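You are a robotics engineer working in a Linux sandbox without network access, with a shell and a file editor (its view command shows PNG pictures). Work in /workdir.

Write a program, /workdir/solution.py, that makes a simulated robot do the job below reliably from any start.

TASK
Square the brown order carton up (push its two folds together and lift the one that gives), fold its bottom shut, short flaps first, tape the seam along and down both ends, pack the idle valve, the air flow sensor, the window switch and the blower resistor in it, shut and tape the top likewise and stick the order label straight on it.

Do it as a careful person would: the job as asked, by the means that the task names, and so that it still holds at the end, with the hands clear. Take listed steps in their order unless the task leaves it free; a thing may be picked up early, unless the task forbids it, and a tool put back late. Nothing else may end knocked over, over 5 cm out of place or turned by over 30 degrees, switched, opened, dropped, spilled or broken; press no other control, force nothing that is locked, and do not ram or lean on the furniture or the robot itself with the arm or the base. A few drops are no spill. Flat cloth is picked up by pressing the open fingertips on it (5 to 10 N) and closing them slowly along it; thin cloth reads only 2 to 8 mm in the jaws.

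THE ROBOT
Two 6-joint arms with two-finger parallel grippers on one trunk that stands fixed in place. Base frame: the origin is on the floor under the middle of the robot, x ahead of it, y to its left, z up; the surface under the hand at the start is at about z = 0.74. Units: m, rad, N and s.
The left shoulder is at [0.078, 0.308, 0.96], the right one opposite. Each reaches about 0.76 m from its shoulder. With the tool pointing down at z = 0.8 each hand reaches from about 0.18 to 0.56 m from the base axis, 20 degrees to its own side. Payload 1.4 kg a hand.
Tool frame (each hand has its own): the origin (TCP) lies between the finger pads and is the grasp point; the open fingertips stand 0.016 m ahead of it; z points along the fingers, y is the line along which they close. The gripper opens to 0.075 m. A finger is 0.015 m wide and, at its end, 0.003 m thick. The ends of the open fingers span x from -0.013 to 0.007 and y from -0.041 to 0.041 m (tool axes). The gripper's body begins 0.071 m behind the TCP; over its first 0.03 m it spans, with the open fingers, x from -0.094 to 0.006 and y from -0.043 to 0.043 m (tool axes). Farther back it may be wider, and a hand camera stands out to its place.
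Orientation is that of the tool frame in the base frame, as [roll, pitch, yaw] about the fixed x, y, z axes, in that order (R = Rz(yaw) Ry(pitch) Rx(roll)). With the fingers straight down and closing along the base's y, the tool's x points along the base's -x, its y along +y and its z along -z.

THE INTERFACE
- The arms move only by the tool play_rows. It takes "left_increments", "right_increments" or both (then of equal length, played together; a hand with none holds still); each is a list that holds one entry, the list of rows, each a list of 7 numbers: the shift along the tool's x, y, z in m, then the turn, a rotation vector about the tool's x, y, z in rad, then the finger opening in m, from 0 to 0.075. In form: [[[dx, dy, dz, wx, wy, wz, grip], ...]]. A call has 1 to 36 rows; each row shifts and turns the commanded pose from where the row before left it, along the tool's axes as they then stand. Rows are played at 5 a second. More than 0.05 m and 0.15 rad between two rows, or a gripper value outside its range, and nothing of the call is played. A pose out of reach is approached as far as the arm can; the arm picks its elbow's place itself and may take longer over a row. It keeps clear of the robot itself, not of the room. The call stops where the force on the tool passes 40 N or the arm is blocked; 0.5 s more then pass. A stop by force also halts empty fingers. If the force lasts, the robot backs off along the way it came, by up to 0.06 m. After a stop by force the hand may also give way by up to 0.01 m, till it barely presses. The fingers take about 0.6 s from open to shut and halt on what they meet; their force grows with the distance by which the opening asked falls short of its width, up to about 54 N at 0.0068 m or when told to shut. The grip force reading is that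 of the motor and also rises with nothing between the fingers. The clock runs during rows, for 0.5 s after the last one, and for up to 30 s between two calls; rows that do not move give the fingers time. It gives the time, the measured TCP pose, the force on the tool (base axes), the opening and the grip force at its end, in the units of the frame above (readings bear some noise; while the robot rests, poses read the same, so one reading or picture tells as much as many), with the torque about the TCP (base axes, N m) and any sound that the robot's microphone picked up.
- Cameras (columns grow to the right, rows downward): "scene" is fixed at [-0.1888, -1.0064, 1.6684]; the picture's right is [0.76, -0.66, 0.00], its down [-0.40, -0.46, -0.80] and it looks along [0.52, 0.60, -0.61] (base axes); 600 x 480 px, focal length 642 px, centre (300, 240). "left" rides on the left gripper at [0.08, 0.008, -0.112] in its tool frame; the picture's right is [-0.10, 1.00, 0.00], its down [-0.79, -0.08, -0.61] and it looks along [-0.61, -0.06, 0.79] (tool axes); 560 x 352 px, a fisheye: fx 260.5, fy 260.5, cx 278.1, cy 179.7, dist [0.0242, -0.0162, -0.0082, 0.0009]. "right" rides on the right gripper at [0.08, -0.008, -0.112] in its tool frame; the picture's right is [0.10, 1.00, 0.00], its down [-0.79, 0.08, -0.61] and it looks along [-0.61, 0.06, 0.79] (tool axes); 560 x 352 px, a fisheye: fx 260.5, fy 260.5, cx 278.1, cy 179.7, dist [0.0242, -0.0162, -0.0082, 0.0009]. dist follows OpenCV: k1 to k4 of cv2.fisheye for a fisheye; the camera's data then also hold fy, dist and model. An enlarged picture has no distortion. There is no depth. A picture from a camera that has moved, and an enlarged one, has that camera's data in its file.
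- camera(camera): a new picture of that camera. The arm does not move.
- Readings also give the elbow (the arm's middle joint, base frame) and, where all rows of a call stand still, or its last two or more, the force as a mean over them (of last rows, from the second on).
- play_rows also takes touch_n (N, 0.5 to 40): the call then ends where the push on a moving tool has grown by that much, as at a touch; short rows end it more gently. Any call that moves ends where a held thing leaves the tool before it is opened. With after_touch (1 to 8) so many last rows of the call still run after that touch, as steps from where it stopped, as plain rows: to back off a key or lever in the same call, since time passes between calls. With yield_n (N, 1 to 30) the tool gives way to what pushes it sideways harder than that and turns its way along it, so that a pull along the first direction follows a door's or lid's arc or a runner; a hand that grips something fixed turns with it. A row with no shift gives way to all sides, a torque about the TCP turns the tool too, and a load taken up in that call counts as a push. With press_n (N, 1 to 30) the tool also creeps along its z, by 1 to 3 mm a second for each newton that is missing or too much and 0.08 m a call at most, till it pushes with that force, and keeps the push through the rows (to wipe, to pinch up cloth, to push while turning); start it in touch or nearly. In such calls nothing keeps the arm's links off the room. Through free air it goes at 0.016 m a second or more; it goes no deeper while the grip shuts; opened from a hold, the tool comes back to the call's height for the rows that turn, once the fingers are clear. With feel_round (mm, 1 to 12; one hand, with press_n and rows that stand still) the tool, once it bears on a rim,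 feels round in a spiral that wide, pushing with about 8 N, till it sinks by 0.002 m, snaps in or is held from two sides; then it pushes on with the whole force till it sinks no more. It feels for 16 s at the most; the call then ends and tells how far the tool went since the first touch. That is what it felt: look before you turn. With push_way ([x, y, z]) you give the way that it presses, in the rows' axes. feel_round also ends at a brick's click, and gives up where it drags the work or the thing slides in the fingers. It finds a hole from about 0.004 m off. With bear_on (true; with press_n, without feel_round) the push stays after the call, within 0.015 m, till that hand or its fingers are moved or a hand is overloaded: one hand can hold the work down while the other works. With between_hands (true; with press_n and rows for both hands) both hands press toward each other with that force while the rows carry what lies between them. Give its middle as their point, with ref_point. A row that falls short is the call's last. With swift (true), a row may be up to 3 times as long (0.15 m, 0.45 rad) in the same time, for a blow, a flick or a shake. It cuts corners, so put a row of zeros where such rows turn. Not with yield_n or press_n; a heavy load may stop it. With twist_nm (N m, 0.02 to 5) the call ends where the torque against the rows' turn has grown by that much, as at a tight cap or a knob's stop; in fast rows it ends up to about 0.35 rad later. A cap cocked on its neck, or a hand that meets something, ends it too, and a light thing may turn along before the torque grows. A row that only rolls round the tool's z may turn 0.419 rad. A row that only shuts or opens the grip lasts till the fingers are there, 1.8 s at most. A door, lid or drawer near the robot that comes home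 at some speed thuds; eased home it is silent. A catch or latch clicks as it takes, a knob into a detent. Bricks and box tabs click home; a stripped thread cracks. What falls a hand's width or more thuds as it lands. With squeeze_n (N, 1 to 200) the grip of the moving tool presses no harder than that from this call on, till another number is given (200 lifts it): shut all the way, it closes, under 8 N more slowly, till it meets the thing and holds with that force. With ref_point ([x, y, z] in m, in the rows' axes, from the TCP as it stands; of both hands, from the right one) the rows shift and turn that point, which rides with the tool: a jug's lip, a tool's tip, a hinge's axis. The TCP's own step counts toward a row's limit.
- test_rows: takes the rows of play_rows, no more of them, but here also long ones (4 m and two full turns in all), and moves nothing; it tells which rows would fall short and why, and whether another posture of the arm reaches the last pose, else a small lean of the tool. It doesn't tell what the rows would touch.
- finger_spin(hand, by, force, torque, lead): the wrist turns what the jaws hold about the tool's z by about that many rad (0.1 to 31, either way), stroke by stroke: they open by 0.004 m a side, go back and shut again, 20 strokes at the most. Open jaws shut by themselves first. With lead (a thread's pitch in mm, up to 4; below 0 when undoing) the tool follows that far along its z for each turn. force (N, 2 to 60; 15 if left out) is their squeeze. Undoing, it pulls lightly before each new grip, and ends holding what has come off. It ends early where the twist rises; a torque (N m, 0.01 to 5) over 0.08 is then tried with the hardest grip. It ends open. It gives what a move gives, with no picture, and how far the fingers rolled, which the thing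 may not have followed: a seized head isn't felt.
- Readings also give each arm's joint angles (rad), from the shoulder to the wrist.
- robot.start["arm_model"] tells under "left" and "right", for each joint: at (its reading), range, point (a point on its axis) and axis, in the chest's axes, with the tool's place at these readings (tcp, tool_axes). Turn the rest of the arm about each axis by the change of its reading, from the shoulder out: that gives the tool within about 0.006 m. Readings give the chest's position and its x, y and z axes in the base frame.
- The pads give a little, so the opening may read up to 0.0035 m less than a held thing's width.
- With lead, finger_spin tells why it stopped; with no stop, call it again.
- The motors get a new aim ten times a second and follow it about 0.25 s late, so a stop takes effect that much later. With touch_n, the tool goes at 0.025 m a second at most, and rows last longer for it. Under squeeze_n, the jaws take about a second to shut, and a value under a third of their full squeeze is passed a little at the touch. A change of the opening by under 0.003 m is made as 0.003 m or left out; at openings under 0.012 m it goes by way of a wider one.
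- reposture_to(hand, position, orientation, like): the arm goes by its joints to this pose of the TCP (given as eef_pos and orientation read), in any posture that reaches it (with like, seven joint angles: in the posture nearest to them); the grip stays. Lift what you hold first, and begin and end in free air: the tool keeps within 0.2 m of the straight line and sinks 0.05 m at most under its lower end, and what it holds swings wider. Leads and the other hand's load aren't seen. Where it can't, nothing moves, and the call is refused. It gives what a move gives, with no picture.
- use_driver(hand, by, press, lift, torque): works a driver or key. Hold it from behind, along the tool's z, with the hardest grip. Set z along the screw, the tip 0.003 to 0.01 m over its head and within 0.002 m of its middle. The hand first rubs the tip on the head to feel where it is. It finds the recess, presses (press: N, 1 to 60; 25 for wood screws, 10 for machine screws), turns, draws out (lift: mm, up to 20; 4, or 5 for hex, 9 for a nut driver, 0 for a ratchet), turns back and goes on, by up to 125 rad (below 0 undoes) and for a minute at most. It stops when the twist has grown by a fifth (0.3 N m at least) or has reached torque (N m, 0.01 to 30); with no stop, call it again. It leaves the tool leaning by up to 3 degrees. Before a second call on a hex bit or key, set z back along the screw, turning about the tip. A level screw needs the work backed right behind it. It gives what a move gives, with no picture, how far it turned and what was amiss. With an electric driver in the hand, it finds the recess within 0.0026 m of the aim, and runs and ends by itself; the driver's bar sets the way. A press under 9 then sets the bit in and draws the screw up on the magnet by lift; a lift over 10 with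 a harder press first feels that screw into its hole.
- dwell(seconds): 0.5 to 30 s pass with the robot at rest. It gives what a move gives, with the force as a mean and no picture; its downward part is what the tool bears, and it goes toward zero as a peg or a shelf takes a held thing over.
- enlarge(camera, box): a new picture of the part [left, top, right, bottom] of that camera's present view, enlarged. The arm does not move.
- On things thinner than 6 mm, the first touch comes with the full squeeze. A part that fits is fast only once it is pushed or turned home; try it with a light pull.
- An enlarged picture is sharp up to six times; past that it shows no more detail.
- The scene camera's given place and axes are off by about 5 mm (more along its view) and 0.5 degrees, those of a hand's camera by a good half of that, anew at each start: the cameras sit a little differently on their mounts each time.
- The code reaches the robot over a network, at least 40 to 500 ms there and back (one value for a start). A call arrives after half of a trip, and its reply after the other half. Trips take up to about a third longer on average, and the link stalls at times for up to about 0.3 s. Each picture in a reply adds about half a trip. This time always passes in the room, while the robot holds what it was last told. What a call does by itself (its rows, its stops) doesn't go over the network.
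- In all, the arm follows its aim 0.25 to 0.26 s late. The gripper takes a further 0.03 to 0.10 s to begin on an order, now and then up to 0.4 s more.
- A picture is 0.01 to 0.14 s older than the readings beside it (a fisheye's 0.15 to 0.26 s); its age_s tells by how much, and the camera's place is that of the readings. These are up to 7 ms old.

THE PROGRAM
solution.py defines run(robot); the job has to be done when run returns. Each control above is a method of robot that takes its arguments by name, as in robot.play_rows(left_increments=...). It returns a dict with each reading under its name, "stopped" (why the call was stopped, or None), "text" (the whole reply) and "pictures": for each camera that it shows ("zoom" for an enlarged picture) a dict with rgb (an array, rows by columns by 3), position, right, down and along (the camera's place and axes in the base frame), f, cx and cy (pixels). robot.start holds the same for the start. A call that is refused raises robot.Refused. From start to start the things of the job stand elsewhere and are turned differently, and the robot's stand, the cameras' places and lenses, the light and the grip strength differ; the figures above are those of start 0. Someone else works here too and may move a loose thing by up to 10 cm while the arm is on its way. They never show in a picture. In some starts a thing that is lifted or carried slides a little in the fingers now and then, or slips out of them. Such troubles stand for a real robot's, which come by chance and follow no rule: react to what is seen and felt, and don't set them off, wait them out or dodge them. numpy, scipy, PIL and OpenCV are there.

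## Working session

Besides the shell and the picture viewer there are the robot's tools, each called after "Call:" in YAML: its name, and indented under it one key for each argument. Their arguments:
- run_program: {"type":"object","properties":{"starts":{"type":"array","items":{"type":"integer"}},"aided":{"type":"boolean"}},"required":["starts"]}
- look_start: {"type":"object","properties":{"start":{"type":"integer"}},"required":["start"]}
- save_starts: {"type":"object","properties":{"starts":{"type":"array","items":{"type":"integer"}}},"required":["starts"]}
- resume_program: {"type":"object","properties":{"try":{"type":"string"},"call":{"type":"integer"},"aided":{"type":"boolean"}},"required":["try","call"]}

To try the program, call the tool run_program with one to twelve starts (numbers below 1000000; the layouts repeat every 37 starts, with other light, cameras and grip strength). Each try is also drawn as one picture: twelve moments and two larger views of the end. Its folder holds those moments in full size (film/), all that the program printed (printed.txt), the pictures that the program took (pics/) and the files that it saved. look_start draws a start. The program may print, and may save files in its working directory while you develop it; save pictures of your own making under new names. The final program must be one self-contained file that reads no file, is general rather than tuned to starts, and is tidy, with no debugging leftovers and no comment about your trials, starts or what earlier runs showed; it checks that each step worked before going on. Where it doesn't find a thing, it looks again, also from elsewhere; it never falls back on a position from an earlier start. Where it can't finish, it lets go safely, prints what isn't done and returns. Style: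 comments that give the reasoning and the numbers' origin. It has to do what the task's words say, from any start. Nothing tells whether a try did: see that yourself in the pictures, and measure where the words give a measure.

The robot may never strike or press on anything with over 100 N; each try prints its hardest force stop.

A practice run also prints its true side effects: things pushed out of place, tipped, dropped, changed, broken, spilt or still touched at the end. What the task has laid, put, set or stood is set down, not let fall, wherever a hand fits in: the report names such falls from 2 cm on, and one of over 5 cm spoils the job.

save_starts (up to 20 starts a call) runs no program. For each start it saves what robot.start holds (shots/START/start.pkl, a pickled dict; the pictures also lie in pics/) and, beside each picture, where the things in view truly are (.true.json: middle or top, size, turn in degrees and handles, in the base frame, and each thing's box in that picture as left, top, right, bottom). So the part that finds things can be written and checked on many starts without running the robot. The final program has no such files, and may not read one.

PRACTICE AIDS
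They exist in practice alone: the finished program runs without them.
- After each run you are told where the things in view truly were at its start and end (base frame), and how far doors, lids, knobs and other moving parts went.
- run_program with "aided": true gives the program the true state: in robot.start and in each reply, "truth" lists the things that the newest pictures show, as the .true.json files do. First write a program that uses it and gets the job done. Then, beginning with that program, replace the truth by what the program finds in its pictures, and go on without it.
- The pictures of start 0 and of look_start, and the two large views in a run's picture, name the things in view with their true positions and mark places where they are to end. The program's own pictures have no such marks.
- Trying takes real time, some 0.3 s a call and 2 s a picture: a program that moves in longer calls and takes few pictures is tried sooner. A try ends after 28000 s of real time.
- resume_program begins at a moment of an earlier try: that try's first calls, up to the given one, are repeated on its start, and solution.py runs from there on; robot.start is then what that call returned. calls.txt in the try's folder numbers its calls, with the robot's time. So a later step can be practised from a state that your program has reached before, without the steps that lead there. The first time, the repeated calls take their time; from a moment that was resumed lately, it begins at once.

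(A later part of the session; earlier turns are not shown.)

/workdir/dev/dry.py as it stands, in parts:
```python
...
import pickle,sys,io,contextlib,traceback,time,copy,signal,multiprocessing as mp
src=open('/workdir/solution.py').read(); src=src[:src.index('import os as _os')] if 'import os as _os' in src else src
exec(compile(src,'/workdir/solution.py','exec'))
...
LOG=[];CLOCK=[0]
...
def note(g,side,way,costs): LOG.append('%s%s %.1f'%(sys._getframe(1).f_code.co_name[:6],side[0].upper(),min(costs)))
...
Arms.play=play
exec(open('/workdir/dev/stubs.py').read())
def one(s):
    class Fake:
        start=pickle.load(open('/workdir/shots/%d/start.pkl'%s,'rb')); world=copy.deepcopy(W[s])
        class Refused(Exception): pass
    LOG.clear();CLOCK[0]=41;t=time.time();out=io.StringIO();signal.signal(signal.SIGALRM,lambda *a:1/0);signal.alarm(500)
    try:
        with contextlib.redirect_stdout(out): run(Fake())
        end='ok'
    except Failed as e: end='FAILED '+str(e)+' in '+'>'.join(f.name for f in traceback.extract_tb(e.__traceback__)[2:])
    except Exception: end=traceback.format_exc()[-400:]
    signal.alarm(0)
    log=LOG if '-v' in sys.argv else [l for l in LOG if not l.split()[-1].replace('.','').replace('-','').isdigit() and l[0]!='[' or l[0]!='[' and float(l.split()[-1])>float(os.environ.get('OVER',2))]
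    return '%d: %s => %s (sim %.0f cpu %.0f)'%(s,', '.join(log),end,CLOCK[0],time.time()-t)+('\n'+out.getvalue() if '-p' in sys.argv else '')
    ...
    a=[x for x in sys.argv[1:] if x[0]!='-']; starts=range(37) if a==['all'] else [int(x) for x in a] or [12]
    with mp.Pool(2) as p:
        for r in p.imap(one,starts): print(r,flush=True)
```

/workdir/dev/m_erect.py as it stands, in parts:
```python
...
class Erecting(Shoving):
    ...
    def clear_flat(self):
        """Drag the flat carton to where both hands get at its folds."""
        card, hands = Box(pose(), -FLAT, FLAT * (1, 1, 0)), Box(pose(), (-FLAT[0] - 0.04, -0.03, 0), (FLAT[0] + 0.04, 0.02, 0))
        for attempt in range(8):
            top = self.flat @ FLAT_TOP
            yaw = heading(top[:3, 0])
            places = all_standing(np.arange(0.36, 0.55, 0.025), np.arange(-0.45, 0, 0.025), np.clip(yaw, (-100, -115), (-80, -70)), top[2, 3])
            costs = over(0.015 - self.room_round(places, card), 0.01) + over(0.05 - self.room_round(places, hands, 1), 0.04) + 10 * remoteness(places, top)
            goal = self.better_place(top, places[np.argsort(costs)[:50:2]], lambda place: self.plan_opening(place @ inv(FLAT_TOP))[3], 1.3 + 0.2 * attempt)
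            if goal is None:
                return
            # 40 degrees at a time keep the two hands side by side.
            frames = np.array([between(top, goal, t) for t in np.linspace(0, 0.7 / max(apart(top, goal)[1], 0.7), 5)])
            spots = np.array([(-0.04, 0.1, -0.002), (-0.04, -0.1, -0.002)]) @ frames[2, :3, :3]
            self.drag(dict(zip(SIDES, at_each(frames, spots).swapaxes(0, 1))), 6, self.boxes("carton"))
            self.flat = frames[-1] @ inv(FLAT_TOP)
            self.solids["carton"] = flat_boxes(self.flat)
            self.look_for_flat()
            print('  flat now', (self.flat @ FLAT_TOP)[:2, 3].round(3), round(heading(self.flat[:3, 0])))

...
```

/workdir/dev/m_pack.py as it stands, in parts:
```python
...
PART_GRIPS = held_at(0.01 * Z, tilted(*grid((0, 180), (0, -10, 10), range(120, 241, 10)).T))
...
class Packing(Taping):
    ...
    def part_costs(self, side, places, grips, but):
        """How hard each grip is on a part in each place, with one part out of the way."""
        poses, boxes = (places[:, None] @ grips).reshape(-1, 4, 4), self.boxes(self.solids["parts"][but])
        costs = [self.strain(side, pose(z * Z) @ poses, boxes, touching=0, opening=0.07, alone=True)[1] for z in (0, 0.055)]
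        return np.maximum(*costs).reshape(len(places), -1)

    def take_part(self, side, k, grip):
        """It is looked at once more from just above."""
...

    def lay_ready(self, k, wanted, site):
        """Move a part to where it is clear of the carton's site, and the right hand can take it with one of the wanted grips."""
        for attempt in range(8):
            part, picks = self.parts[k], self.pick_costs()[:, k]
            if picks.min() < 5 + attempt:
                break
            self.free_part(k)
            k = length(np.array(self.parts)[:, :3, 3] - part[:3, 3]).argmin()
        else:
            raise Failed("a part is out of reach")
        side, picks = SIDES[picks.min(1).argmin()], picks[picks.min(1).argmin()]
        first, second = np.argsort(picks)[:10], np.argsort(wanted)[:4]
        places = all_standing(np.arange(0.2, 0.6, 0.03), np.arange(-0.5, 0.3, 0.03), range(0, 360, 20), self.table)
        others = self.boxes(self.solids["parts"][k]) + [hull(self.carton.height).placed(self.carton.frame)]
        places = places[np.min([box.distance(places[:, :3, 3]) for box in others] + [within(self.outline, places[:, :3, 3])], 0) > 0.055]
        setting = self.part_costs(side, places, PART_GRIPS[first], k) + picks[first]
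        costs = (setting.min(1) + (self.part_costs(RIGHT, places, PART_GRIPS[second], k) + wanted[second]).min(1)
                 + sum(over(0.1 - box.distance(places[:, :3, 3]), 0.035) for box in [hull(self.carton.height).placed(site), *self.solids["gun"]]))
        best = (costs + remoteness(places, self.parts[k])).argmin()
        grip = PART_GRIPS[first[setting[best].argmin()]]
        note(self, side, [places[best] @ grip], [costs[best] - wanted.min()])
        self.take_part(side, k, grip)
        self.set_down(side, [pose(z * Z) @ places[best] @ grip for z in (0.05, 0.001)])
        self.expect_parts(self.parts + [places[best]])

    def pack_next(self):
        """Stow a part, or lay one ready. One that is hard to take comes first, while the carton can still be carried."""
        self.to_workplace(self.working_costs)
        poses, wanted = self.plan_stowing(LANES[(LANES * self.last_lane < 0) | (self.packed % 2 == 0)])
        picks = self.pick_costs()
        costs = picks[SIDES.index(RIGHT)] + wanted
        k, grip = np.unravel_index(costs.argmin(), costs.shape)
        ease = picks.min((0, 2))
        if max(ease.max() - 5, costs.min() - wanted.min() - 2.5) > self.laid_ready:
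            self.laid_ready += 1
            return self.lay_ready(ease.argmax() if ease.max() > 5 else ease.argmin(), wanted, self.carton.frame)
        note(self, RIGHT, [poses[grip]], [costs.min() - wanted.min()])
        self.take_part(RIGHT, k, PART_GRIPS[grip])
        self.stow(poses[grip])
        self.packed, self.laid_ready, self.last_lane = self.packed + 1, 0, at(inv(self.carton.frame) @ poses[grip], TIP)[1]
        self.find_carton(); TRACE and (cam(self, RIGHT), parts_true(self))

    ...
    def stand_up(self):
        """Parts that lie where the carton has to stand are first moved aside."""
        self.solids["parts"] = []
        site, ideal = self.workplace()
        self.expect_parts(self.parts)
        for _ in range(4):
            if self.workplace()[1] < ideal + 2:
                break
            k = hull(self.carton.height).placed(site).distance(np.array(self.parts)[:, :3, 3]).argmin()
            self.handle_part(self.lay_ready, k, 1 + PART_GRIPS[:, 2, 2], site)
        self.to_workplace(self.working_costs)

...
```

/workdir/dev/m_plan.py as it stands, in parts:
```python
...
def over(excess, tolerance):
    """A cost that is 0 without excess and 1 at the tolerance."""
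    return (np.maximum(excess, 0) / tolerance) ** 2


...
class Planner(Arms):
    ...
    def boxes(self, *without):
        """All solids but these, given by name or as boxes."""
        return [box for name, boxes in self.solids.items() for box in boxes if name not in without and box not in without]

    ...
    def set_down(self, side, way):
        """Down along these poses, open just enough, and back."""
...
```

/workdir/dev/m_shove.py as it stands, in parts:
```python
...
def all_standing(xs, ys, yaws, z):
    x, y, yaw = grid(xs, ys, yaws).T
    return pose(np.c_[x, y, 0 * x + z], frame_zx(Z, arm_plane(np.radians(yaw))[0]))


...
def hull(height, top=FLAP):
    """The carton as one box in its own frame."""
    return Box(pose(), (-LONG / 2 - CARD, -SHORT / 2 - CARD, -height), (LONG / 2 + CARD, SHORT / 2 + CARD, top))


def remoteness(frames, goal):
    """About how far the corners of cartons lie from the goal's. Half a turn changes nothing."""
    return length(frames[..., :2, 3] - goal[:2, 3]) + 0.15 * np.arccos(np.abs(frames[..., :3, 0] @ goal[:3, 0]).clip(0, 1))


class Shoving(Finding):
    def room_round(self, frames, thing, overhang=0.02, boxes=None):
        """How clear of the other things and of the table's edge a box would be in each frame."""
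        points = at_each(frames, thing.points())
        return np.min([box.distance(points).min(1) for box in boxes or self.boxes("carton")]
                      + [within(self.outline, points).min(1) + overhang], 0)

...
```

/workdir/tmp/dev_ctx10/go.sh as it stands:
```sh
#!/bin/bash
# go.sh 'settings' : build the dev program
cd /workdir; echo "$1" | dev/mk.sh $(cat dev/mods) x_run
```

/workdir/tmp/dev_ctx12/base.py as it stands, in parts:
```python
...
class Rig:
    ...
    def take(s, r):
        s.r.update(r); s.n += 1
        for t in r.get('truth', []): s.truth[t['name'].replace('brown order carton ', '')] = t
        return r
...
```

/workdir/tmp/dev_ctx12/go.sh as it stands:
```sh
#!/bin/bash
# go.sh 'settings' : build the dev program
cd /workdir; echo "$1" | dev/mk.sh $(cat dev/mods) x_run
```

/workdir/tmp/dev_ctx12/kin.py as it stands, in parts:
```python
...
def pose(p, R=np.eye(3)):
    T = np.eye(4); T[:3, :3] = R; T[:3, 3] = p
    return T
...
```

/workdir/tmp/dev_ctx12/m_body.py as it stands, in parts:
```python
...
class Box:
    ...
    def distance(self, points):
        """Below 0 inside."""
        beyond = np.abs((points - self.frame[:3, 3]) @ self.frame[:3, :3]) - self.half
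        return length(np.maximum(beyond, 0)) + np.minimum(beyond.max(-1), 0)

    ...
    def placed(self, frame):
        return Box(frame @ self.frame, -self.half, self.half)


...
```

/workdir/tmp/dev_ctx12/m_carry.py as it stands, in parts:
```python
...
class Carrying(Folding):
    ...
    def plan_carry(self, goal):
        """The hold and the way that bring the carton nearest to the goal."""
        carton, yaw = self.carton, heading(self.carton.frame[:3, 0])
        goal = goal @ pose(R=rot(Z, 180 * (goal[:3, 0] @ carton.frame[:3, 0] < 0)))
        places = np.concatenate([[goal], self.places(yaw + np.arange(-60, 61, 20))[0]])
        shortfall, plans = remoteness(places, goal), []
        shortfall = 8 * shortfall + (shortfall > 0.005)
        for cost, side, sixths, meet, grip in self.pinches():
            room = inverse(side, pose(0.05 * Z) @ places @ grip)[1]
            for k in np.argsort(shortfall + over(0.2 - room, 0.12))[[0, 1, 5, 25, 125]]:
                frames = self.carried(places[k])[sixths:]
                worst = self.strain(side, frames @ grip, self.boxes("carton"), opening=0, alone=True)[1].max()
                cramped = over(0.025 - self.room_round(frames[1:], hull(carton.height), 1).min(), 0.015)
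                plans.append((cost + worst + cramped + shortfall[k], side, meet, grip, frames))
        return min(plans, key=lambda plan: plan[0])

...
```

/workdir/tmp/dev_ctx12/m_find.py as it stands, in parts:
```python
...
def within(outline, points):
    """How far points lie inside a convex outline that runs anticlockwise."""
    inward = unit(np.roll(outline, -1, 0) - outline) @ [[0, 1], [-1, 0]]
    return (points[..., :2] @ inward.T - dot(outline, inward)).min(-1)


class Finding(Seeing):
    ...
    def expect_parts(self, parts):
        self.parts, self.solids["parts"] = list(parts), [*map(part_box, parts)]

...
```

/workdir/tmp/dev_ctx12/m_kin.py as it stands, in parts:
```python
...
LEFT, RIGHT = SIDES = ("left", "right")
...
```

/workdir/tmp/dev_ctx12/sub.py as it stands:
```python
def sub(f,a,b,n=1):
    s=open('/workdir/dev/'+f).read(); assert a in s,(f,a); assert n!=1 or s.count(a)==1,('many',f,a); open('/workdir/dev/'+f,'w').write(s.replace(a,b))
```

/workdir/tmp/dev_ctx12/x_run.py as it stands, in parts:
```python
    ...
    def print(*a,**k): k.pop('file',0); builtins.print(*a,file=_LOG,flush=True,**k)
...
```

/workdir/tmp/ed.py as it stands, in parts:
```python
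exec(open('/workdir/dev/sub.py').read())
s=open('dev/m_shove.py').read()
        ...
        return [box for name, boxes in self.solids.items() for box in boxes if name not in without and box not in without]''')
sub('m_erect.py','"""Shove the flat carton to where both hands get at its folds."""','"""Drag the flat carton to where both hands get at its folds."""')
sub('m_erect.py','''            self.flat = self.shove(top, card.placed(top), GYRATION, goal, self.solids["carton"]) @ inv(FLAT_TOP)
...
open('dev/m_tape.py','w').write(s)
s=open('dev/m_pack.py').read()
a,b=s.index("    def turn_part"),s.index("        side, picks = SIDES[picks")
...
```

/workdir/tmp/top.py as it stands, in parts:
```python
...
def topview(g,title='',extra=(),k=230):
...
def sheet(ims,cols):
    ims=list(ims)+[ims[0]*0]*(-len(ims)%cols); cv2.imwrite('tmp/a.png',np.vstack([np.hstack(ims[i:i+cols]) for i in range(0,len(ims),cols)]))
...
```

```bash
cd /workdir && cat dev/m_fold.py dev/m_label.py
```

```text
# ------------------------------------------------------------------ folding the flaps
# A crease resists with 0.25 to 0.5 N m, far more than the light carton's friction on
# the table can answer. So no flap is pushed from the side: it is pressed from above.

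BITE = 0.025                                  # how far the fingers reach over a flap's edge


def astride(holds, carton, edge, angle, lean, reach, finger=0.0):
    """Tool poses with the jaws across a flap. holds: place along the crease, tilt along it and which way round.
    The point that lies finger metres outward of the jaws' middle comes onto the flap, reach from the crease."""
    spot, tilt, turned = holds.T
    tilt = np.radians(tilt)[:, None]
    R = carton.flap(edge, lean)[:3, :3] @ frame_zy(np.sin(tilt) * Y - np.cos(tilt) * Z, turned[:, None] * X)
    point = at(carton.flap(edge, angle), spot[:, None] * Y + reach * Z)
    return held_at(point + finger * carton.flap(edge, lean)[:3, 0], R)


class Folding(Erecting):

    def plan_stroke(self, side, edge, angles, across):
        """The fingers' underside stays within 25 degrees of level, so that friction holds both on the flap's edge
        and on the table. The hand comes from outside the carton, or from across it."""
        carton = self.carton
        inward, along, _, middle = carton.crease(edge)[:3].T
        backward = inward if across else -inward                  # from the fingertips to the wrist
        R = attitudes(side, middle, range(15, 86, 5), range(-70, 71, 10), range(-100, 101, 10))
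        R = R[-R[:, :, 2] @ backward > 0.8 * np.abs(R[:, :, 2] @ along)]
        ridges = RIDGE_WAY @ np.swapaxes(R, 1, 2)
        slopes = np.degrees(np.arctan2(ridges[..., 2], ridges @ backward))
        slope, lowest = slopes.min(1), (np.arange(len(R)), slopes.argmin(1))
        tips, ridges = (RIDGE_START @ np.swapaxes(R, 1, 2))[lowest], ridges[lowest]
        bearing = tips + BITE * ridges / length(cross(ridges, along))[:, None]
        steps, liking = [], []
        for angle in angles:
            point, under = at(carton.flap(edge, angle), FLAP * Z), bearing
            if not across:
                off = slope - np.interp(angle, (0, 30, 70, 90, 120), (0, 8, 10, 14, 40))
            elif angle < 80:
                off = slope - 8
            else:
                point, under = at(carton.flap(edge, angle), (FLAP - BITE) * Z), tips
                off = np.minimum(slope - 20, 0)
            fit = np.abs(off) < 9
            if not fit.any():
                return None, np.inf
            spots = np.repeat(np.linspace(-1, 1, 3) * (0.02 if edge in ENDS else 0.035), fit.sum())
            steps.append(pose(point + spots[:, None] * along - np.tile(under[fit], (3, 1)), np.tile(R[fit], (3, 1, 1))))
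            liking.append(10 * np.abs(spots) + np.tile(off[fit] / 12, 3) ** 2)
        boxes = self.boxes("carton") + carton.boxes(**{edge: 180})
        way, worst = self.choose(side, steps, [boxes] * len(steps), liking, opening=0, alone=True)
        return way, worst + 0.3 * across

    def hold_near_flap(self, way):
        """The left hand keeps it level from beyond the carton's end, clear of the right flap and of the hand that folds that."""
        spots = at(self.carton.flap(NEAR, 98), grid([0], (0.02, 0.03, 0.04), (0.045, 0.06)))
        options = np.concatenate([poking(spot, attitudes(LEFT, spot, range(20, 66, 5), rolls=range(-45, 46, 15)), Z) for spot in spots])
        boxes = self.boxes("carton") + [box for angle in (0, 30, 60, 90) for box in self.carton.boxes(near=180, right=angle)]
        T = self.beside(LEFT, options, 0.06, boxes, 0, way)
        self.go_both({LEFT: pose(0.06 * Z) @ T, RIGHT: pose(0.03 * Z) @ way[0]})
        self.line({LEFT: T}, pace=0.01, push={LEFT: -4 * Z})
        trace(self, LEFT, 'hold')

    def stroke_flap(self, edge, hold=False):
        """Lay the shut fingers flat on a flap's edge and stroke it over. Tells whether it gave."""
        angles = (min(self.carton.folded[edge], 12), 15, 30, 50, 70, 88) + (106, 120) * (edge in ENDS)
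        plans = [(*self.plan_stroke(side, edge, angles, across), side) for side in SIDES[hold:] for across in (False, True)]
        way, _, side = min(plans, key=lambda plan: plan[1])
        note(self, side, way, [plan[1] for plan in plans])
        if hold:
            self.hold_near_flap(way)
        else:
            self.make_room(side)
            self.go(side, pose(0.03 * Z) @ way[0], 0)
        # The weight that tips a short flap over, measured; a long crease takes more by its length.
        strength, inward = 1 if edge in ENDS else LONG / SHORT, self.carton.crease(edge)[:3, 0]
        for k, (angle, T) in enumerate(zip(angles, way)):
            push = np.interp(angle, (0, 15, 50), (0.5, 1.2, 0)) * inward - np.interp(angle, (0, 15, 30, 70, 110), (3.5, 6.5, 7.5, 5, 3)) * Z
            self.line({side: T}, pace=0.008, push={side: strength * push})
            trace(self, side, angle)
            if edge in SIDES and self.arm[side].tip[2] > at(T, TIP)[2] + 0.016:       # it is wedged on a short flap
                self.stay([side], 10, push={side: strength * push - 10 * Z})
                trace(self, side, 'harder')
            gave = self.arm[side].tip[2] < at(T, TIP)[2] + 0.025
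            if not gave:
                break
        self.line({side: way[k:2:-1] + [pose(0.05 * Z) @ way[min(k, 3)]]}, pace=0.015, push={side: 0 * Z})
        if hold:
            self.line({LEFT: pose(0.06 * Z) @ self.arm[LEFT].aim}, pace=0.015, push={LEFT: 0 * Z})
        return gave

    def fold_long_flap(self, edge):
        """Tells whether it has gone over; it then springs back to about 45 degrees, and else to about 12."""
        gave = self.stroke_flap(edge, hold=edge == RIGHT)
        self.carton.folded[edge] = 12
        self.find_carton([self.carton.moved()] * int(gave), **{edge: 45 if gave else 12})
        return self.carton.folded[edge] == 45

    def plan_squeeze(self, side, edge, stations):
        carton = self.carton
        holds = grid(np.linspace(-0.05, 0.05, 11), range(-40, 41, 5), (1, -1))
        boxes, leans = self.boxes("carton") + carton.boxes(**{edge: 180}), np.arange(-40, 41, 5)
        poses = np.array([[astride(holds, carton, edge, angle, lean, reach, -opening / 2) for lean in leans]
                          for angle, reach, opening in stations])
        costs = np.array([self.strain(side, T, boxes, opening=station[2], alone=True)[1] + leans[:, None] ** 2 / 900
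                          for T, station in zip(poses, stations)])
        total = costs.min(1).sum(0) + 10 * np.abs(holds[:, 0]) + (holds[:, 1] / 30) ** 2
        best = total.argmin()
        return [T[cost[:, best].argmin(), best] for T, cost in zip(poses, costs)], total.min()

    def squeeze_crease(self, edge, until, seconds):
        """A short flap springs back by 50 to 75 degrees and would jam the long ones.
        Press it down with one finger and shut the jaws on it and its wall, so that it stays level."""
        gap = 0.009 + 0.035 * np.tan(np.radians(180 - until))
        first = min(self.carton.folded[edge], 80)
        stations = [(32, 0.088, OPEN), (first, 0.05, OPEN), (90, 0.05, OPEN), (120, 0.056, OPEN), (until + 6, 0.033, gap)]
        plans = [(*self.plan_squeeze(side, edge, stations), side) for side in SIDES]
        way, _, side = min(plans, key=lambda plan: plan[1])
        note(self, side, way, [plan[1] for plan in plans])
        self.make_room(side)
        self.go(side, way[0], OPEN)
        self.line({side: way[1:4]}, pace=0.008, push={side: -3.5 * Z})
        self.line({side: way[4]}, pace=0.002, grip={side: (OPEN, gap)}, squeeze_n=12)
        self.wait(seconds)
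        trace(self, side, until)
        self.line({side: way[3]}, pace=0.004, grip={side: (gap, OPEN)})
        self.line({side: way[2::-1]}, pace=0.012, push={side: 0 * Z})

# ------------------------------------------------------------------ the label
# Held by its free end, the tab, it bends a third of the way along, and the rest droops by 15 degrees.

TAB, REST, DROOP = LABEL[0] / 3, LABEL[0] * 2 / 3, 15
# Ways to hold the tab: place along its edge, turn on it and which way round. The jaws take 0.018 of the 0.024 that overhang.
TAB_HOLDS = grid((-0.02, 0, 0.02), range(-45, 46, 15), (1, -1))
TAB_WAYS = arm_plane(np.radians(TAB_HOLDS[:, 1]))[0]
TAB_GRIPS = held_at(TAB_HOLDS[:, :1] * Y + (0.018 - TAB - 0.007 * np.abs(TAB_WAYS[:, 1:2])) * X, frame_zy(TAB_WAYS, TAB_HOLDS[:, 2:] * Z))


def tab_frame(bend):
    """On the bend, turned with the tab, in the frame of the lying label."""
    return pose((TAB - LABEL[0] / 2) * X, rot(Y, bend))


def hanging_boxes(tab, droop=DROOP):
    half = LABEL[1] / 2
    return [Box(tab, (-TAB, -half, 0), (0, half, 0)), Box(tab @ pose(R=rot(Y, droop)), (0, -half, 0), (REST, half, 0))]


class Labelling(Packing):

    def look_for_label(self):
        points = Box(self.label, -LABEL / 2, LABEL / 2).corners()
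        side = min(SIDES, key=lambda side: length(points[0] - FOOT[side]))
        self.make_room(side)
        self.find_label([self.look_at(side, points, 0.25, again) for again in range(2)])

    def bend_costs(self, side, labels, bends, boxes):
        """For each label and grip the best bend of the tab, and its cost."""
        poses = np.array([labels[:, None] @ tab_frame(bend) @ TAB_GRIPS for bend in bends])
        costs = np.max([self.strain(side, pose(z * Z) @ poses, boxes, touching=10, opening=0.02, alone=True)[1] for z in (0, 0.06)], 0)
        costs += (np.array(bends)[:, None, None] / 40) ** 2
        return np.array(bends)[costs.argmin(0)], costs.min(0)

    def plan_label(self, frame):
        """It goes amid either long flap, either way round, as the sheet shows it."""
        places = np.array([frame @ standing(0, y, yaw, CARD / 2) for y in (FLAP / 2, -FLAP / 2) for yaw in (0, 180)])
        boxes, plans = self.boxes("carton") + [hull(WALL, CARD / 2).placed(frame)], []
        for side in SIDES:
            first, taking = self.bend_costs(side, self.label @ pose([0 * X, -0.03 * X - 0.015 * Z]), (10, 20, 30), boxes)
            last, laying = self.bend_costs(side, places, (22, 32, 42), boxes)
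            laying += over(length(places[:, None, :2, 3] - FOOT[other(side)][:2]) - 0.62, 0.04)       # the other hand has to help
            costs = taking.max(0) + laying + 15 * np.abs(TAB_HOLDS[:, 0]) + (TAB_HOLDS[:, 1] / 50) ** 2
            place, hold = np.unravel_index(costs.argmin(), costs.shape)
            plans.append((costs.min(), side, TAB_GRIPS[hold], first[0, hold], places[place], last[place, hold]))
        return min(plans, key=lambda plan: plan[0])

    def take_label(self, side, grip, bend):
        T, ahead = self.label @ tab_frame(bend) @ grip, self.label[:3, 0]
        self.make_room(side)
        self.go(side, pose(-0.03 * ahead) @ T, 0.055)
        self.line({side: T}, pace=0.008)
        self.settle(side)
        self.set_grip(side, 0, 6, squeeze_n=200)
        self.line({side: pose(0.012 * ahead + 0.07 * Z) @ T}, pace=0.005)
        balls = at(inv(grip) @ pose(R=rot(Y, DROOP)), grid((0.01, 0.04, 0.065), (-0.025, 0.025), [0]))
        self.arm[side].load = np.c_[balls, np.full(len(balls), 0.018)]

    def true_grip(self, side, grip):
        """How the label really hangs in the jaws, as the other hand sees it."""
        arm = self.arm[side]
        tab, load, arm.load = arm.tool @ inv(grip), arm.load, arm.load[:0]
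        self.solids["label"], views = hanging_boxes(tab), []
        for again in range(3):
            views.append(self.look_at(other(side), np.vstack(corners_of(self.solids["label"])), 0.25, again))
            found, match = fit(patches_of(views, "paper", at(tab, 0.02 * X), 0.1),
                               lambda x, y, yaw, droop: corners_of(hanging_boxes(tab @ standing(x, y, yaw, 0), droop)),
                               np.array([0, 0, 0, DROOP]), (0.004, 0.004, 6, 3))
            print('  hanging', found, match); DRY or cv2.imwrite('seen%04d.jpg' % NCALL[0], overlay(views[-1], hanging_boxes(tab @ standing(*found[:3], 0), found[3])))
            if match > 0.8:
                del self.solids["label"]
                return inv(standing(*found[:3], 0)) @ grip
        del self.solids["label"]
        raise Missed("the label does not hang in the jaws")

    def lay_label(self, side, grip, place, bend):
        """Its far edge comes down first, where it belongs, and the hand swings round that edge. Then the other
        hand presses it on, so that the glue lets go of the lower finger."""
        helper, ahead = other(side), place[:3, 0]
        swing = [pose(REST * ((1 - np.cos(angle)) * ahead + np.sin(angle) * Z)) @ place @ tab_frame(bend)
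                 for angle in np.radians(np.linspace(bend + DROOP, 0, 5))]
        self.go(side, pose(0.035 * Z) @ swing[0] @ grip)
        grip = self.true_grip(side, grip)
        self.line({side: pose(0.02 * Z) @ swing[0] @ grip}, pace=0.005)
        self.settle(side, within=0.001)
        self.line({side: swing[0] @ grip}, pace=0.003)
        self.line({side: [tab @ grip for tab in swing]}, pace=0.003)
        save(self, 'laid')
        spots = at(place, grid((0.03, 0.045), (-0.02, 0, 0.02), [0]))
        options = np.concatenate([poking(spot, attitudes(helper, spot, range(-20, 61, 10)), Z) for spot in spots])
        press = self.beside(helper, options, 0.03, self.boxes(), 0, [swing[-1] @ grip])
        self.go(helper, pose(0.03 * Z) @ press, 0)
        self.press_on(helper, press)
        # The hand rises as it opens, so that the lower finger stays where it is.
        opened = pose(0.008 * swing[-1][:3, 2]) @ swing[-1] @ grip
        self.line({side: opened}, pace=0.002, grip={side: 0.016})
        self.line({side: pose(-0.04 * swing[-1][:3, 0]) @ opened}, pace=0.004)
        self.line({helper: pose(0.03 * Z) @ press}, pace=0.006, push={helper: 0 * Z})

    def press_on(self, side, T):
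        self.line({side: T}, pace=0.006)
        self.stay([side], 5, push={side: -8 * Z})

    def smooth_label(self):
        """A fingertip presses on all of it in turn; a stroke would drag the carton along."""
        place = self.carton.frame @ self.label_on_carton
        moves = pose(grid((0.044, 0, -0.044), (0, -0.025, 0.025), [0]) @ place[:3, :3].T)
        plans = [(*self.easiest(side, poking(place[:3, 3], attitudes(side, place[:3, 3], range(-20, 51, 10), (-15, 0, 15)), Z),
                                moves, self.boxes(), touching=4, opening=0, alone=True), side) for side in SIDES]
        T, cost, side = min(plans, key=lambda plan: plan[1] + plan[0][2, 2])
        note(self, side, [T], [cost])
        self.make_room(side)
        self.go(side, pose(0.03 * Z) @ moves[0] @ T, 0)
        for move in moves:
            self.line({side: pose(0.015 * Z) @ move @ T}, pace=0.012)
            self.press_on(side, move @ T)
            trace(self, side, 'press')
            self.line({side: pose(0.015 * Z) @ move @ T}, pace=0.005, push={side: 0 * Z})
        self.check_label(place)

    def check_label(self, place):
        points, views = Box(place, -LABEL / 2, LABEL / 2).corners(), []
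        for side in SIDES:
            self.make_room(side)
            views.append(self.look_at(side, points, 0.3))
            found, match = fit(patches_of(views, "paper", place[:3, 3], 0.1), lambda *move: [Box(place @ standing(*move, 0), -LABEL / 2, LABEL / 2).corners()],
                               np.zeros(3), (0.006, 0.006, 4))
            print('  label', found, match); label_true(self, side)
            if match > 0.8 and abs(found[2]) < 6:
                return
        raise Failed("the label does not sit straight on the carton")

    def stick_label(self):
        for _ in range(4):
            frame = self.carton.frame
            places, room = self.places(heading(frame[:3, 0]) + np.array([-15, 0, 15, 30]))
            goal = self.better_place(frame, places[np.argsort(over(0.1 - room, 0.04) + 6 * remoteness(places, frame))[:150:10]],
                                     lambda place: self.plan_label(place)[0], 1.5)
            if goal is None:
                break
            self.shove_carton(goal)
        self.look_for_label()
        cost, side, grip, first, place, last = self.plan_label(self.carton.frame)
        note(self, side, [self.label @ tab_frame(first) @ grip, place @ tab_frame(last) @ grip], [cost])
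        self.take_label(side, grip, first)
        self.lay_label(side, grip, place, last)
        self.label_on_carton = inv(self.carton.frame) @ place
```

```bash
cd /workdir && tail -1 tmp/dry1.txt | cut -c1-300; python3 - <<'E'
exec(open('/workdir/dev/sub.py').read())
s=open('dev/m_pack.py').read()
a,b=s.index("        side, picks = SIDES[picks"),s.index("    def pack_next")
print(s[a:b])
s=s[:a]+'''        places = all_standing(np.arange(0.2, 0.6, 0.03), np.arange(-0.5, 0.4, 0.03), range(0, 360, 20), self.table)
        others = self.boxes(self.solids["parts"][k]) + [hull(self.carton.height).placed(self.carton.frame)]
        places = places[np.min([box.distance(places[:, :3, 3]) for box in others] + [within(self.outline, places[:, :3, 3]) + 0.01], 0) > 0.055]
        second, plans = np.argsort(wanted)[:4], []
        later = np.minimum((self.part_costs(RIGHT, places, PART_GRIPS[second], k) + wanted[second]).min(1), bearable) + remoteness(places, part)
        later += sum(over(0.1 - box.distance(places[:, :3, 3]), 0.035) for box in [hull(self.carton.height).placed(site), *self.solids["gun"]])
        for side, taking in zip(SIDES, picks):
            first = np.argsort(taking)[:10]
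            costs = self.part_costs(side, places, PART_GRIPS[first], k) + taking[first] + later[:, None]
            best, grip = np.unravel_index(costs.argmin(), costs.shape)
            plans.append((costs.min(), side, places[best], PART_GRIPS[first[grip]]))
        cost, side, place, grip = min(plans, key=lambda plan: plan[0])
        note(self, side, [place @ grip], [cost - wanted.min()])
        self.take_part(side, k, grip)
        self.set_down(side, [pose(z * Z) @ place @ grip for z in (0.05, 0.001)])
        self.expect_parts(self.parts + [place])

'''+s[b:]
s=s.replace("def lay_ready(self, k, wanted, site):","def lay_ready(self, k, wanted, site, bearable=np.inf):").replace('''and the right hand can take it with one of the wanted grips."""''','''and the right hand can take it with one of the wanted grips.
        bearable: the cost of having to move it once more."""''').replace("k, 1 + PART_GRIPS[:, 2, 2], site)","k, 1 + PART_GRIPS[:, 2, 2], site, 2)")
open('dev/m_pack.py','w').write(s)
sub('m_carry.py',"over(0.2 - room, 0.12))[[0, 1, 5, 25, 125]]:",'over(0.2 - room, 0.12)).take([0, 1, 5, 25, 125], mode="clip"):')
open('dev/stubs.py','a').write('''
if os.environ.get('TOP'):
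    exec(open('/workdir/tmp/top.py').read().split('\\n',1)[1].rsplit('if __name__',1)[0]); IMS=[]
    def _w(cls,name):
        f=getattr(cls,name)
        def h(self,*a,**k):
            try: return f(self,*a,**k)
            finally: IMS.append(topview(self,name+' '+LOG[-1][:30],k=190)); sheet(IMS[-20:],5)
        setattr(cls,name,h)
    for n in ('clear_flat','lay_ready','move_towards','stow','turn_upright','lay_gun_ready','stick_label','free_part'): _w(Job,n)
''')
E
dev/go.sh ''; TOP=1 OVER=3.8 timeout 570 python3 dev/dry.py 7 2>&1 | cut -c1-1200
```

```text
32: SHOVE13, SHOVE13, workplR 4.9, workplR 4.6 => ok (sim 1295 cpu 76)
        side, picks = SIDES[picks.min(1).argmin()], picks[picks.min(1).argmin()]
        first, second = np.argsort(picks)[:10], np.argsort(wanted)[:4]
        places = all_standing(np.arange(0.2, 0.6, 0.03), np.arange(-0.5, 0.3, 0.03), range(0, 360, 20), self.table)
        others = self.boxes(self.solids["parts"][k]) + [hull(self.carton.height).placed(self.carton.frame)]
        places = places[np.min([box.distance(places[:, :3, 3]) for box in others] + [within(self.outline, places[:, :3, 3])], 0) > 0.055]
        setting = self.part_costs(side, places, PART_GRIPS[first], k) + picks[first]
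        costs = (setting.min(1) + (self.part_costs(RIGHT, places, PART_GRIPS[second], k) + wanted[second]).min(1)
                 + sum(over(0.1 - box.distance(places[:, :3, 3]), 0.035) for box in [hull(self.carton.height).placed(site), *self.solids["gun"]]))
        best = (costs + remoteness(places, self.parts[k])).argmin()
        grip = PART_GRIPS[first[setting[best].argmin()]]
        note(self, side, [places[best] @ grip], [costs[best] - wanted.min()])
        self.take_part(side, k, grip)
        self.set_down(side, [pose(z * Z) @ places[best] @ grip for z in (0.05, 0.001)])
        self.expect_parts(self.parts + [places[best]])


7: DRAG1:14, lay_guR 4.9, DRAG2:6, workplR 8.0, workplR 6.1, lay_reR 4.4, MISSED(right arm finds no clear way in lay_ready>set_down>_rt), NOWAY([ 0.58 -0.1   0.8 ] q[ 20  68  39  64 -11  94] mate 44 ball 23 {'carton': 4}), NOWAY([ 0.38 -0.5   0.8 ] q[-37  27 113  26   0  44] mate 43 ball 24 {'carton': 24}) => FAILED parts in persist>stand_up>handle_part>_lfp (sim 318 cpu 30)
```

View /workdir/tmp/a.png

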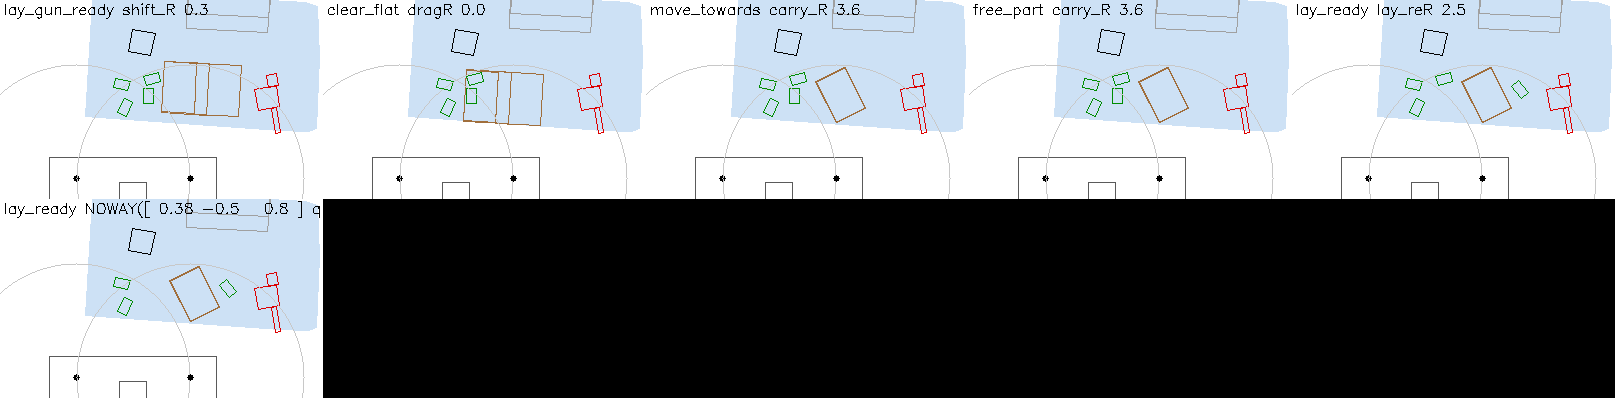

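```bash
cd /workdir && python3 - <<'E'
exec(open('/workdir/dev/sub.py').read())
sub('m_erect.py','''            costs = over(0.015 - self.room_round(places, card), 0.01) + over(0.05 - self.room_round(places, hands, 1), 0.04) + 10 * remoteness(places, top)
''','''            places = places[self.room_round(places, card, 0.07) > 0.012]
            costs = over(0.05 - self.room_round(places, hands, 1), 0.04) + 10 * remoteness(places, top)
''')
sub('m_erect.py','np.arange(-0.45, 0, 0.025), np.clip','np.arange(-0.45, 0, 0.025), np.clip')
E
dev/go.sh ''; TOP=1 OVER=3.8 timeout 570 python3 dev/dry.py 7 2>&1 | cut -c1-1200
```

```text
7: DRAG1:14, lay_guR 4.9, DRAG2:6, workplR 7.9, workplR 5.9, DRAG1:6, squeezR 4.2, SHOVE13, SHOVE13, quarteR 4.0, lay_reL 4.9, DRAG1:14 => ok (sim 1367 cpu 85)
```

View /workdir/tmp/a.png

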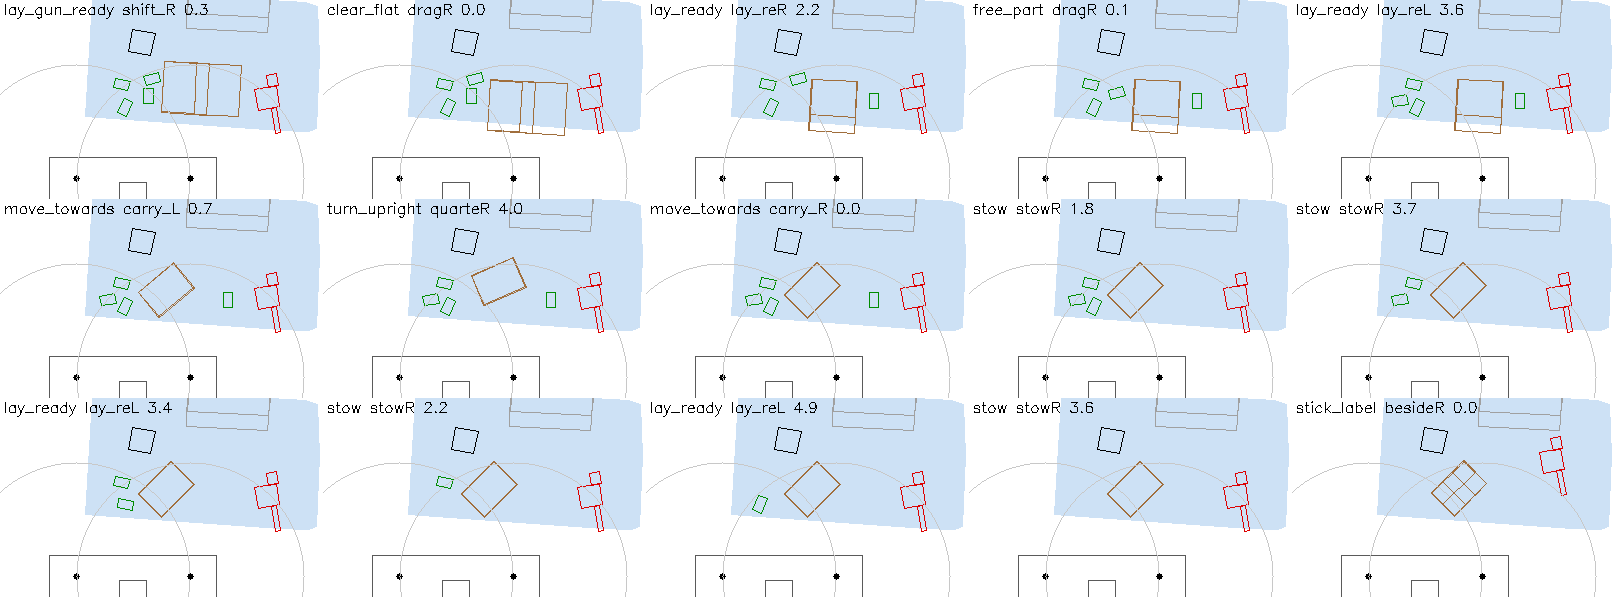

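```bash
cd /workdir && dev/go.sh '' && cp solution.py tmp/sol_dry.py && sed -e 's#/workdir/solution.py#/workdir/tmp/sol_dry.py#g' -e 's/mp.Pool(2)/mp.Pool(1)/' -e 's/signal.alarm(500)/signal.alarm(3000)/' dev/dry.py > tmp/dry_bg.py && (OVER=3.8 nohup nice -n 19 python3 tmp/dry_bg.py 1 2 6 8 9 11 12 13 14 15 17 18 19 20 21 22 24 26 28 30 34 36 > tmp/dry2.txt 2>&1 &)
```

```text
(no output)
```

Call:
run_program:
  starts: [37,41,42,47,50,53,60,62,64,66,81,83]
  aided: true

```text
start 37: the program ran to its end; ended at 141 s after 77 calls; force stops 0; side effects: none; picture: runs/082_start37/film.png
truly, at the start (base frame, m): brown order carton middle [0.544, -0.247, 0.736], turned -95.0 degrees; idle valve middle [0.576, -0.059, 0.752], turned -118.0 degrees; brown order carton inside top [0.499, -0.244, 0.822], turned -95.0 degrees; air flow sensor middle [0.454, 0.025, 0.747], turned -39.0 degrees; window switch middle [0.559, 0.168, 0.749], turned -175.0 degrees; blower resistor middle [0.638, 0.113, 0.749], turned -89.0 degrees; order label middle [0.75, -0.075, 0.809], turned -99.0 degrees; brown order carton front bottom flap middle [0.45, -0.239, 0.736], turned to 0.0 degrees (shut 90.0, open 0.0); brown order carton left bottom flap middle [0.457, -0.205, 0.742], turned to 0.0 degrees (shut 90.0, open 0.0); brown order carton back bottom flap middle [0.436, -0.409, 0.745], turned to 0.0 degrees (shut 90.0, open 0.0); brown order carton left wall middle [0.547, -0.212, 0.742], turned to 2.0 degrees (shut 90.0, open 0.0); brown order carton back wall middle [0.529, -0.417, 0.745], turned to 178.0 degrees (shut 90.0, open 0.0); brown order carton left top flap middle [0.636, -0.22, 0.742], turned to 0.0 degrees (shut 90.0, open 0.0); brown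 order carton front top flap middle [0.637, -0.256, 0.736], turned to 0.0 degrees (shut 90.0, open 0.0); brown order carton back top flap middle [0.623, -0.425, 0.745], turned to 0.0 degrees (shut 90.0, open 0.0)
truly, at the end (base frame, m): brown order carton middle [0.544, -0.247, 0.736], turned -95.0 degrees; idle valve middle [0.576, -0.059, 0.752], turned -118.0 degrees; brown order carton inside top [0.499, -0.244, 0.822], turned -95.0 degrees; air flow sensor middle [0.454, 0.025, 0.747], turned -39.0 degrees; window switch middle [0.559, 0.168, 0.749], turned -175.0 degrees; blower resistor middle [0.638, 0.113, 0.749], turned -89.0 degrees; order label middle [0.75, -0.075, 0.809], turned -99.0 degrees; brown order carton back bottom flap middle [0.436, -0.409, 0.745], turned to 0.0 degrees (shut 90.0, open 0.0); brown order carton right bottom flap middle [0.436, -0.444, 0.739], turned to -0.0 degrees (shut 90.0, open 0.0)
truly, parts that move: brown order carton front bottom flap turns from 90 (shut) to 0 (open) degrees: 0 at the start, 0 to 0 on the way, 0 at the end; brown order carton left bottom flap turns from 90 (shut) to 0 (open) degrees: 0 at the start, 0 to 0 on the way, 0 at the end; brown order carton back bottom flap turns from 90 (shut) to 0 (open) degrees: 0 at the start, 0 to 0 on the way, 0 at the end; brown order carton left wall turns from 90 (shut) to 0 (open) degrees: 2 at the start, 2 to 2 on the way, 2 at the end; brown order carton back wall turns from 90 (shut) to 0 (open) degrees: 178 at the start, 178 to 178 on the way, 178 at the end; brown order carton left top flap turns from 90 (shut) to 0 (open) degrees: 0 at the start, 0 to 0 on the way, 0 at the end; brown order carton front top flap turns from 90 (shut) to 0 (open) degrees: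 0 at the start, 0 to 0 on the way, 0 at the end; brown order carton back top flap turns from 90 (shut) to 0 (open) degrees: 0 at the start, 0 to 0 on the way, 0 at the end
FAILED step 1 the tape gun is not in sight

start 41: the program ran to its end; ended at 832 s after 327 calls; force stops 0; side effects: wj window switch on the floor; wj carton is still touched; picture: runs/082_start41/film.png
truly, at the start (base frame, m): brown order carton middle [0.463, -0.358, 0.742], turned -102.0 degrees; idle valve middle [0.684, -0.271, 0.758], turned -60.0 degrees; brown order carton inside top [0.419, -0.349, 0.829], turned -102.0 degrees; air flow sensor middle [0.393, 0.039, 0.753], turned 114.0 degrees; window switch middle [0.492, -0.155, 0.756], turned 173.0 degrees; blower resistor middle [0.541, 0.003, 0.755], turned 75.0 degrees; order label middle [0.66, -0.148, 0.816], turned -102.0 degrees; brown order carton front bottom flap middle [0.371, -0.339, 0.742], turned to 0.0 degrees (shut 90.0, open 0.0); brown order carton left bottom flap middle [0.382, -0.305, 0.749], turned to 0.0 degrees (shut 90.0, open 0.0); brown order carton back bottom flap middle [0.336, -0.505, 0.752], turned to 0.0 degrees (shut 90.0, open 0.0); brown order carton left wall middle [0.47, -0.323, 0.749], turned to 2.0 degrees (shut 90.0, open 0.0); brown order carton back wall middle [0.428, -0.524, 0.752], turned to 178.0 degrees (shut 90.0, open 0.0); brown order carton left top flap middle [0.558, -0.342, 0.749], turned to 0.0 degrees (shut 90.0, open 0.0); brown order carton front top flap middle [0.555, -0.377, 0.742], turned to 0.0 degrees (shut 90.0, open 0.0); brown order carton back top flap middle [0.52, -0.543, 0.752], turned to 0.0 degrees (shut 90.0, open 0.0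); label feeder middle [0.685, -0.154, 0.778], turned -102.0 degrees
truly, at the end (base frame, m): 
truly, parts that move: brown order carton front bottom flap turns from 90 (shut) to 0 (open) degrees: 0 at the start, -4.2 to 90.4 on the way, 38.4 at the end; brown order carton left bottom flap turns from 90 (shut) to 0 (open) degrees: 0 at the start, 0 to 119 on the way, 86.8 at the end; brown order carton back bottom flap turns from 90 (shut) to 0 (open) degrees: 0 at the start, -7.5 to 90.3 on the way, 48.7 at the end; brown order carton left wall turns from 90 (shut) to 0 (open) degrees: 2 at the start, 2 to 135 on the way, 89.5 at the end; brown order carton back wall turns from 90 (shut) to 0 (open) degrees: 178 at the start, 45 to 178 on the way, 90.5 at the end; brown order carton left top flap turns from 90 (shut) to 0 (open) degrees: 0 at the start, 0 to 0 on the way, -0 at the end; brown order carton front top flap turns from 90 (shut) to 0 (open) degrees: 0 at the start, -2.3 to 3.2 on the way, 1.1 at the end; brown order carton back top flap turns from 90 (shut) to 0 (open) degrees: 0 at the start, -2.1 to 9.4 on the way, 0.8 at the end
FAILED step 5 the carton does not stand as it should

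start 42: the program ran to its end; ended at 1280 s after 492 calls; force stops 1, the hardest at 40 N; side effects: none; picture: runs/082_start42/film.png
truly, at the start (base frame, m): brown order carton middle [0.434, -0.283, 0.741], turned -116.0 degrees; idle valve middle [0.32, -0.05, 0.757], turned -5.0 degrees; brown order carton inside top [0.394, -0.264, 0.828], turned -116.0 degrees; air flow sensor middle [0.493, -0.061, 0.752], turned 116.0 degrees; window switch middle [0.566, 0.063, 0.755], turned -129.0 degrees; blower resistor middle [0.466, 0.115, 0.754], turned 19.0 degrees; order label middle [0.669, -0.108, 0.814], turned -68.0 degrees; brown order carton left bottom flap middle [0.368, -0.212, 0.748], turned to 0.0 degrees (shut 90.0, open 0.0); brown order carton front bottom flap middle [0.349, -0.242, 0.741], turned to 0.0 degrees (shut 90.0, open 0.0); brown order carton left wall middle [0.449, -0.252, 0.748], turned to 2.0 degrees (shut 90.0, open 0.0); brown order carton back bottom flap middle [0.275, -0.395, 0.751], turned to 0.0 degrees (shut 90.0, open 0.0); brown order carton right bottom flap middle [0.263, -0.428, 0.744], turned to -0.0 degrees (shut 90.0, open 0.0); brown order carton back wall middle [0.359, -0.436, 0.751], turned to 178.0 degrees (shut 90.0, open 0.0); brown order carton left top flap middle [0.53, -0.291, 0.748], turned to 0.0 degrees (shut 90.0, open 0.0); brown order carton front top flap middle [0.518, -0.324, 0.741], turned to 0.0 degrees (shut 90.0, open 0.0); brown order carton right wall middle [0.344, -0.468, 0.744], turned to 2.0 degrees (shut 90.0, open 0.0)
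truly, at the end (base frame, m): brown order carton middle [0.503, -0.181, 0.792], turned -49.0 degrees; order label middle [0.669, -0.108, 0.814], turned -68.0 degrees; brown order carton back top flap middle [0.394, -0.281, 0.876], turned to 38.0 degrees (shut 90.0, open 0.0); brown order carton back wall middle [0.374, -0.298, 0.792], turned to 90.9 degrees (shut 90.0, open 0.0); brown order carton right top flap middle [0.49, -0.299, 0.838], turned to 90.4 degrees (shut 90.0, open 0.0); brown order carton left top flap middle [0.387, -0.18, 0.84], turned to 87.0 degrees (shut 90.0, open 0.0); brown order carton front top flap middle [0.485, -0.198, 0.878], turned to 35.0 degrees (shut 90.0, open 0.0); brown order carton right wall middle [0.519, -0.331, 0.792], turned to 89.1 degrees (shut 90.0, open 0.0); red tape gun middle [0.412, -0.665, 0.768], turned 19.0 degrees
truly, parts that move: brown order carton left bottom flap turns from 90 (shut) to 0 (open) degrees: 0 at the start, 0 to 117.9 on the way, 89.7 at the end; brown order carton front bottom flap turns from 90 (shut) to 0 (open) degrees: 0 at the start, -2.9 to 90.5 on the way, 90 at the end; brown order carton left wall turns from 90 (shut) to 0 (open) degrees: 2 at the start, 2 to 135 on the way, 89.1 at the end; brown order carton back bottom flap turns from 90 (shut) to 0 (open) degrees: 0 at the start, -17.3 to 90.3 on the way, 90 at the end; brown order carton right bottom flap turns from 90 (shut) to 0 (open) degrees: -0 at the start, -1.2 to 155.3 on the way, 89.7 at the end; brown order carton back wall turns from 90 (shut) to 0 (open) degrees: 178 at the start, 45 to 178 on the way, 90.9 at the end; brown order carton left top flap turns from 90 (shut) to 0 (open) degrees: 0 at the start, -1.4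 to 121.2 on the way, 87 at the end; brown order carton front top flap turns from 90 (shut) to 0 (open) degrees: 0 at the start, -0.7 to 67.5 on the way, 35 at the end
FAILED step 8 the carton does not stand as it should

start 47: the program ran to its end; ended at 1886 s after 713 calls; force stops 0; side effects: none; picture: runs/082_start47/film.png
truly, at the start (base frame, m): brown order carton middle [0.478, -0.213, 0.75], turned -54.0 degrees; idle valve middle [0.491, 0.044, 0.766], turned -6.0 degrees; brown order carton inside top [0.442, -0.24, 0.836], turned -54.0 degrees; air flow sensor middle [0.372, -0.018, 0.761], turned -130.0 degrees; window switch middle [0.361, 0.134, 0.763], turned 146.0 degrees; blower resistor middle [0.467, 0.156, 0.763], turned 75.0 degrees; order label middle [0.607, 0.078, 0.823], turned -59.0 degrees; brown order carton left bottom flap middle [0.384, -0.237, 0.757], turned to 0.0 degrees (shut 90.0, open 0.0); brown order carton front bottom flap middle [0.402, -0.268, 0.75], turned to 0.0 degrees (shut 90.0, open 0.0); brown order carton left wall middle [0.457, -0.185, 0.757], turned to 2.0 degrees (shut 90.0, open 0.0); brown order carton left top flap middle [0.53, -0.132, 0.757], turned to 0.0 degrees (shut 90.0, open 0.0); brown order carton front top flap middle [0.554, -0.159, 0.75], turned to 0.0 degrees (shut 90.0, open 0.0); brown order carton back bottom flap middle [0.501, -0.406, 0.759], turned to 0.0 degrees (shut 90.0, open 0.0); brown order carton back wall middle [0.577, -0.351, 0.759], turned to 178.0 degrees (shut 90.0, open 0.0); brown order carton right bottom flap middle [0.525, -0.432, 0.753], turned to -0.0 degrees (shut 90.0, open 0.0)
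truly, at the end (base frame, m): brown order carton middle [0.587, -0.126, 0.8], turned -41.0 degrees; order label middle [0.607, 0.078, 0.823], turned -59.0 degrees; brown order carton back top flap middle [0.494, -0.233, 0.881], turned to 46.8 degrees (shut 90.0, open 0.0); brown order carton back wall middle [0.473, -0.257, 0.8], turned to 90.4 degrees (shut 90.0, open 0.0)
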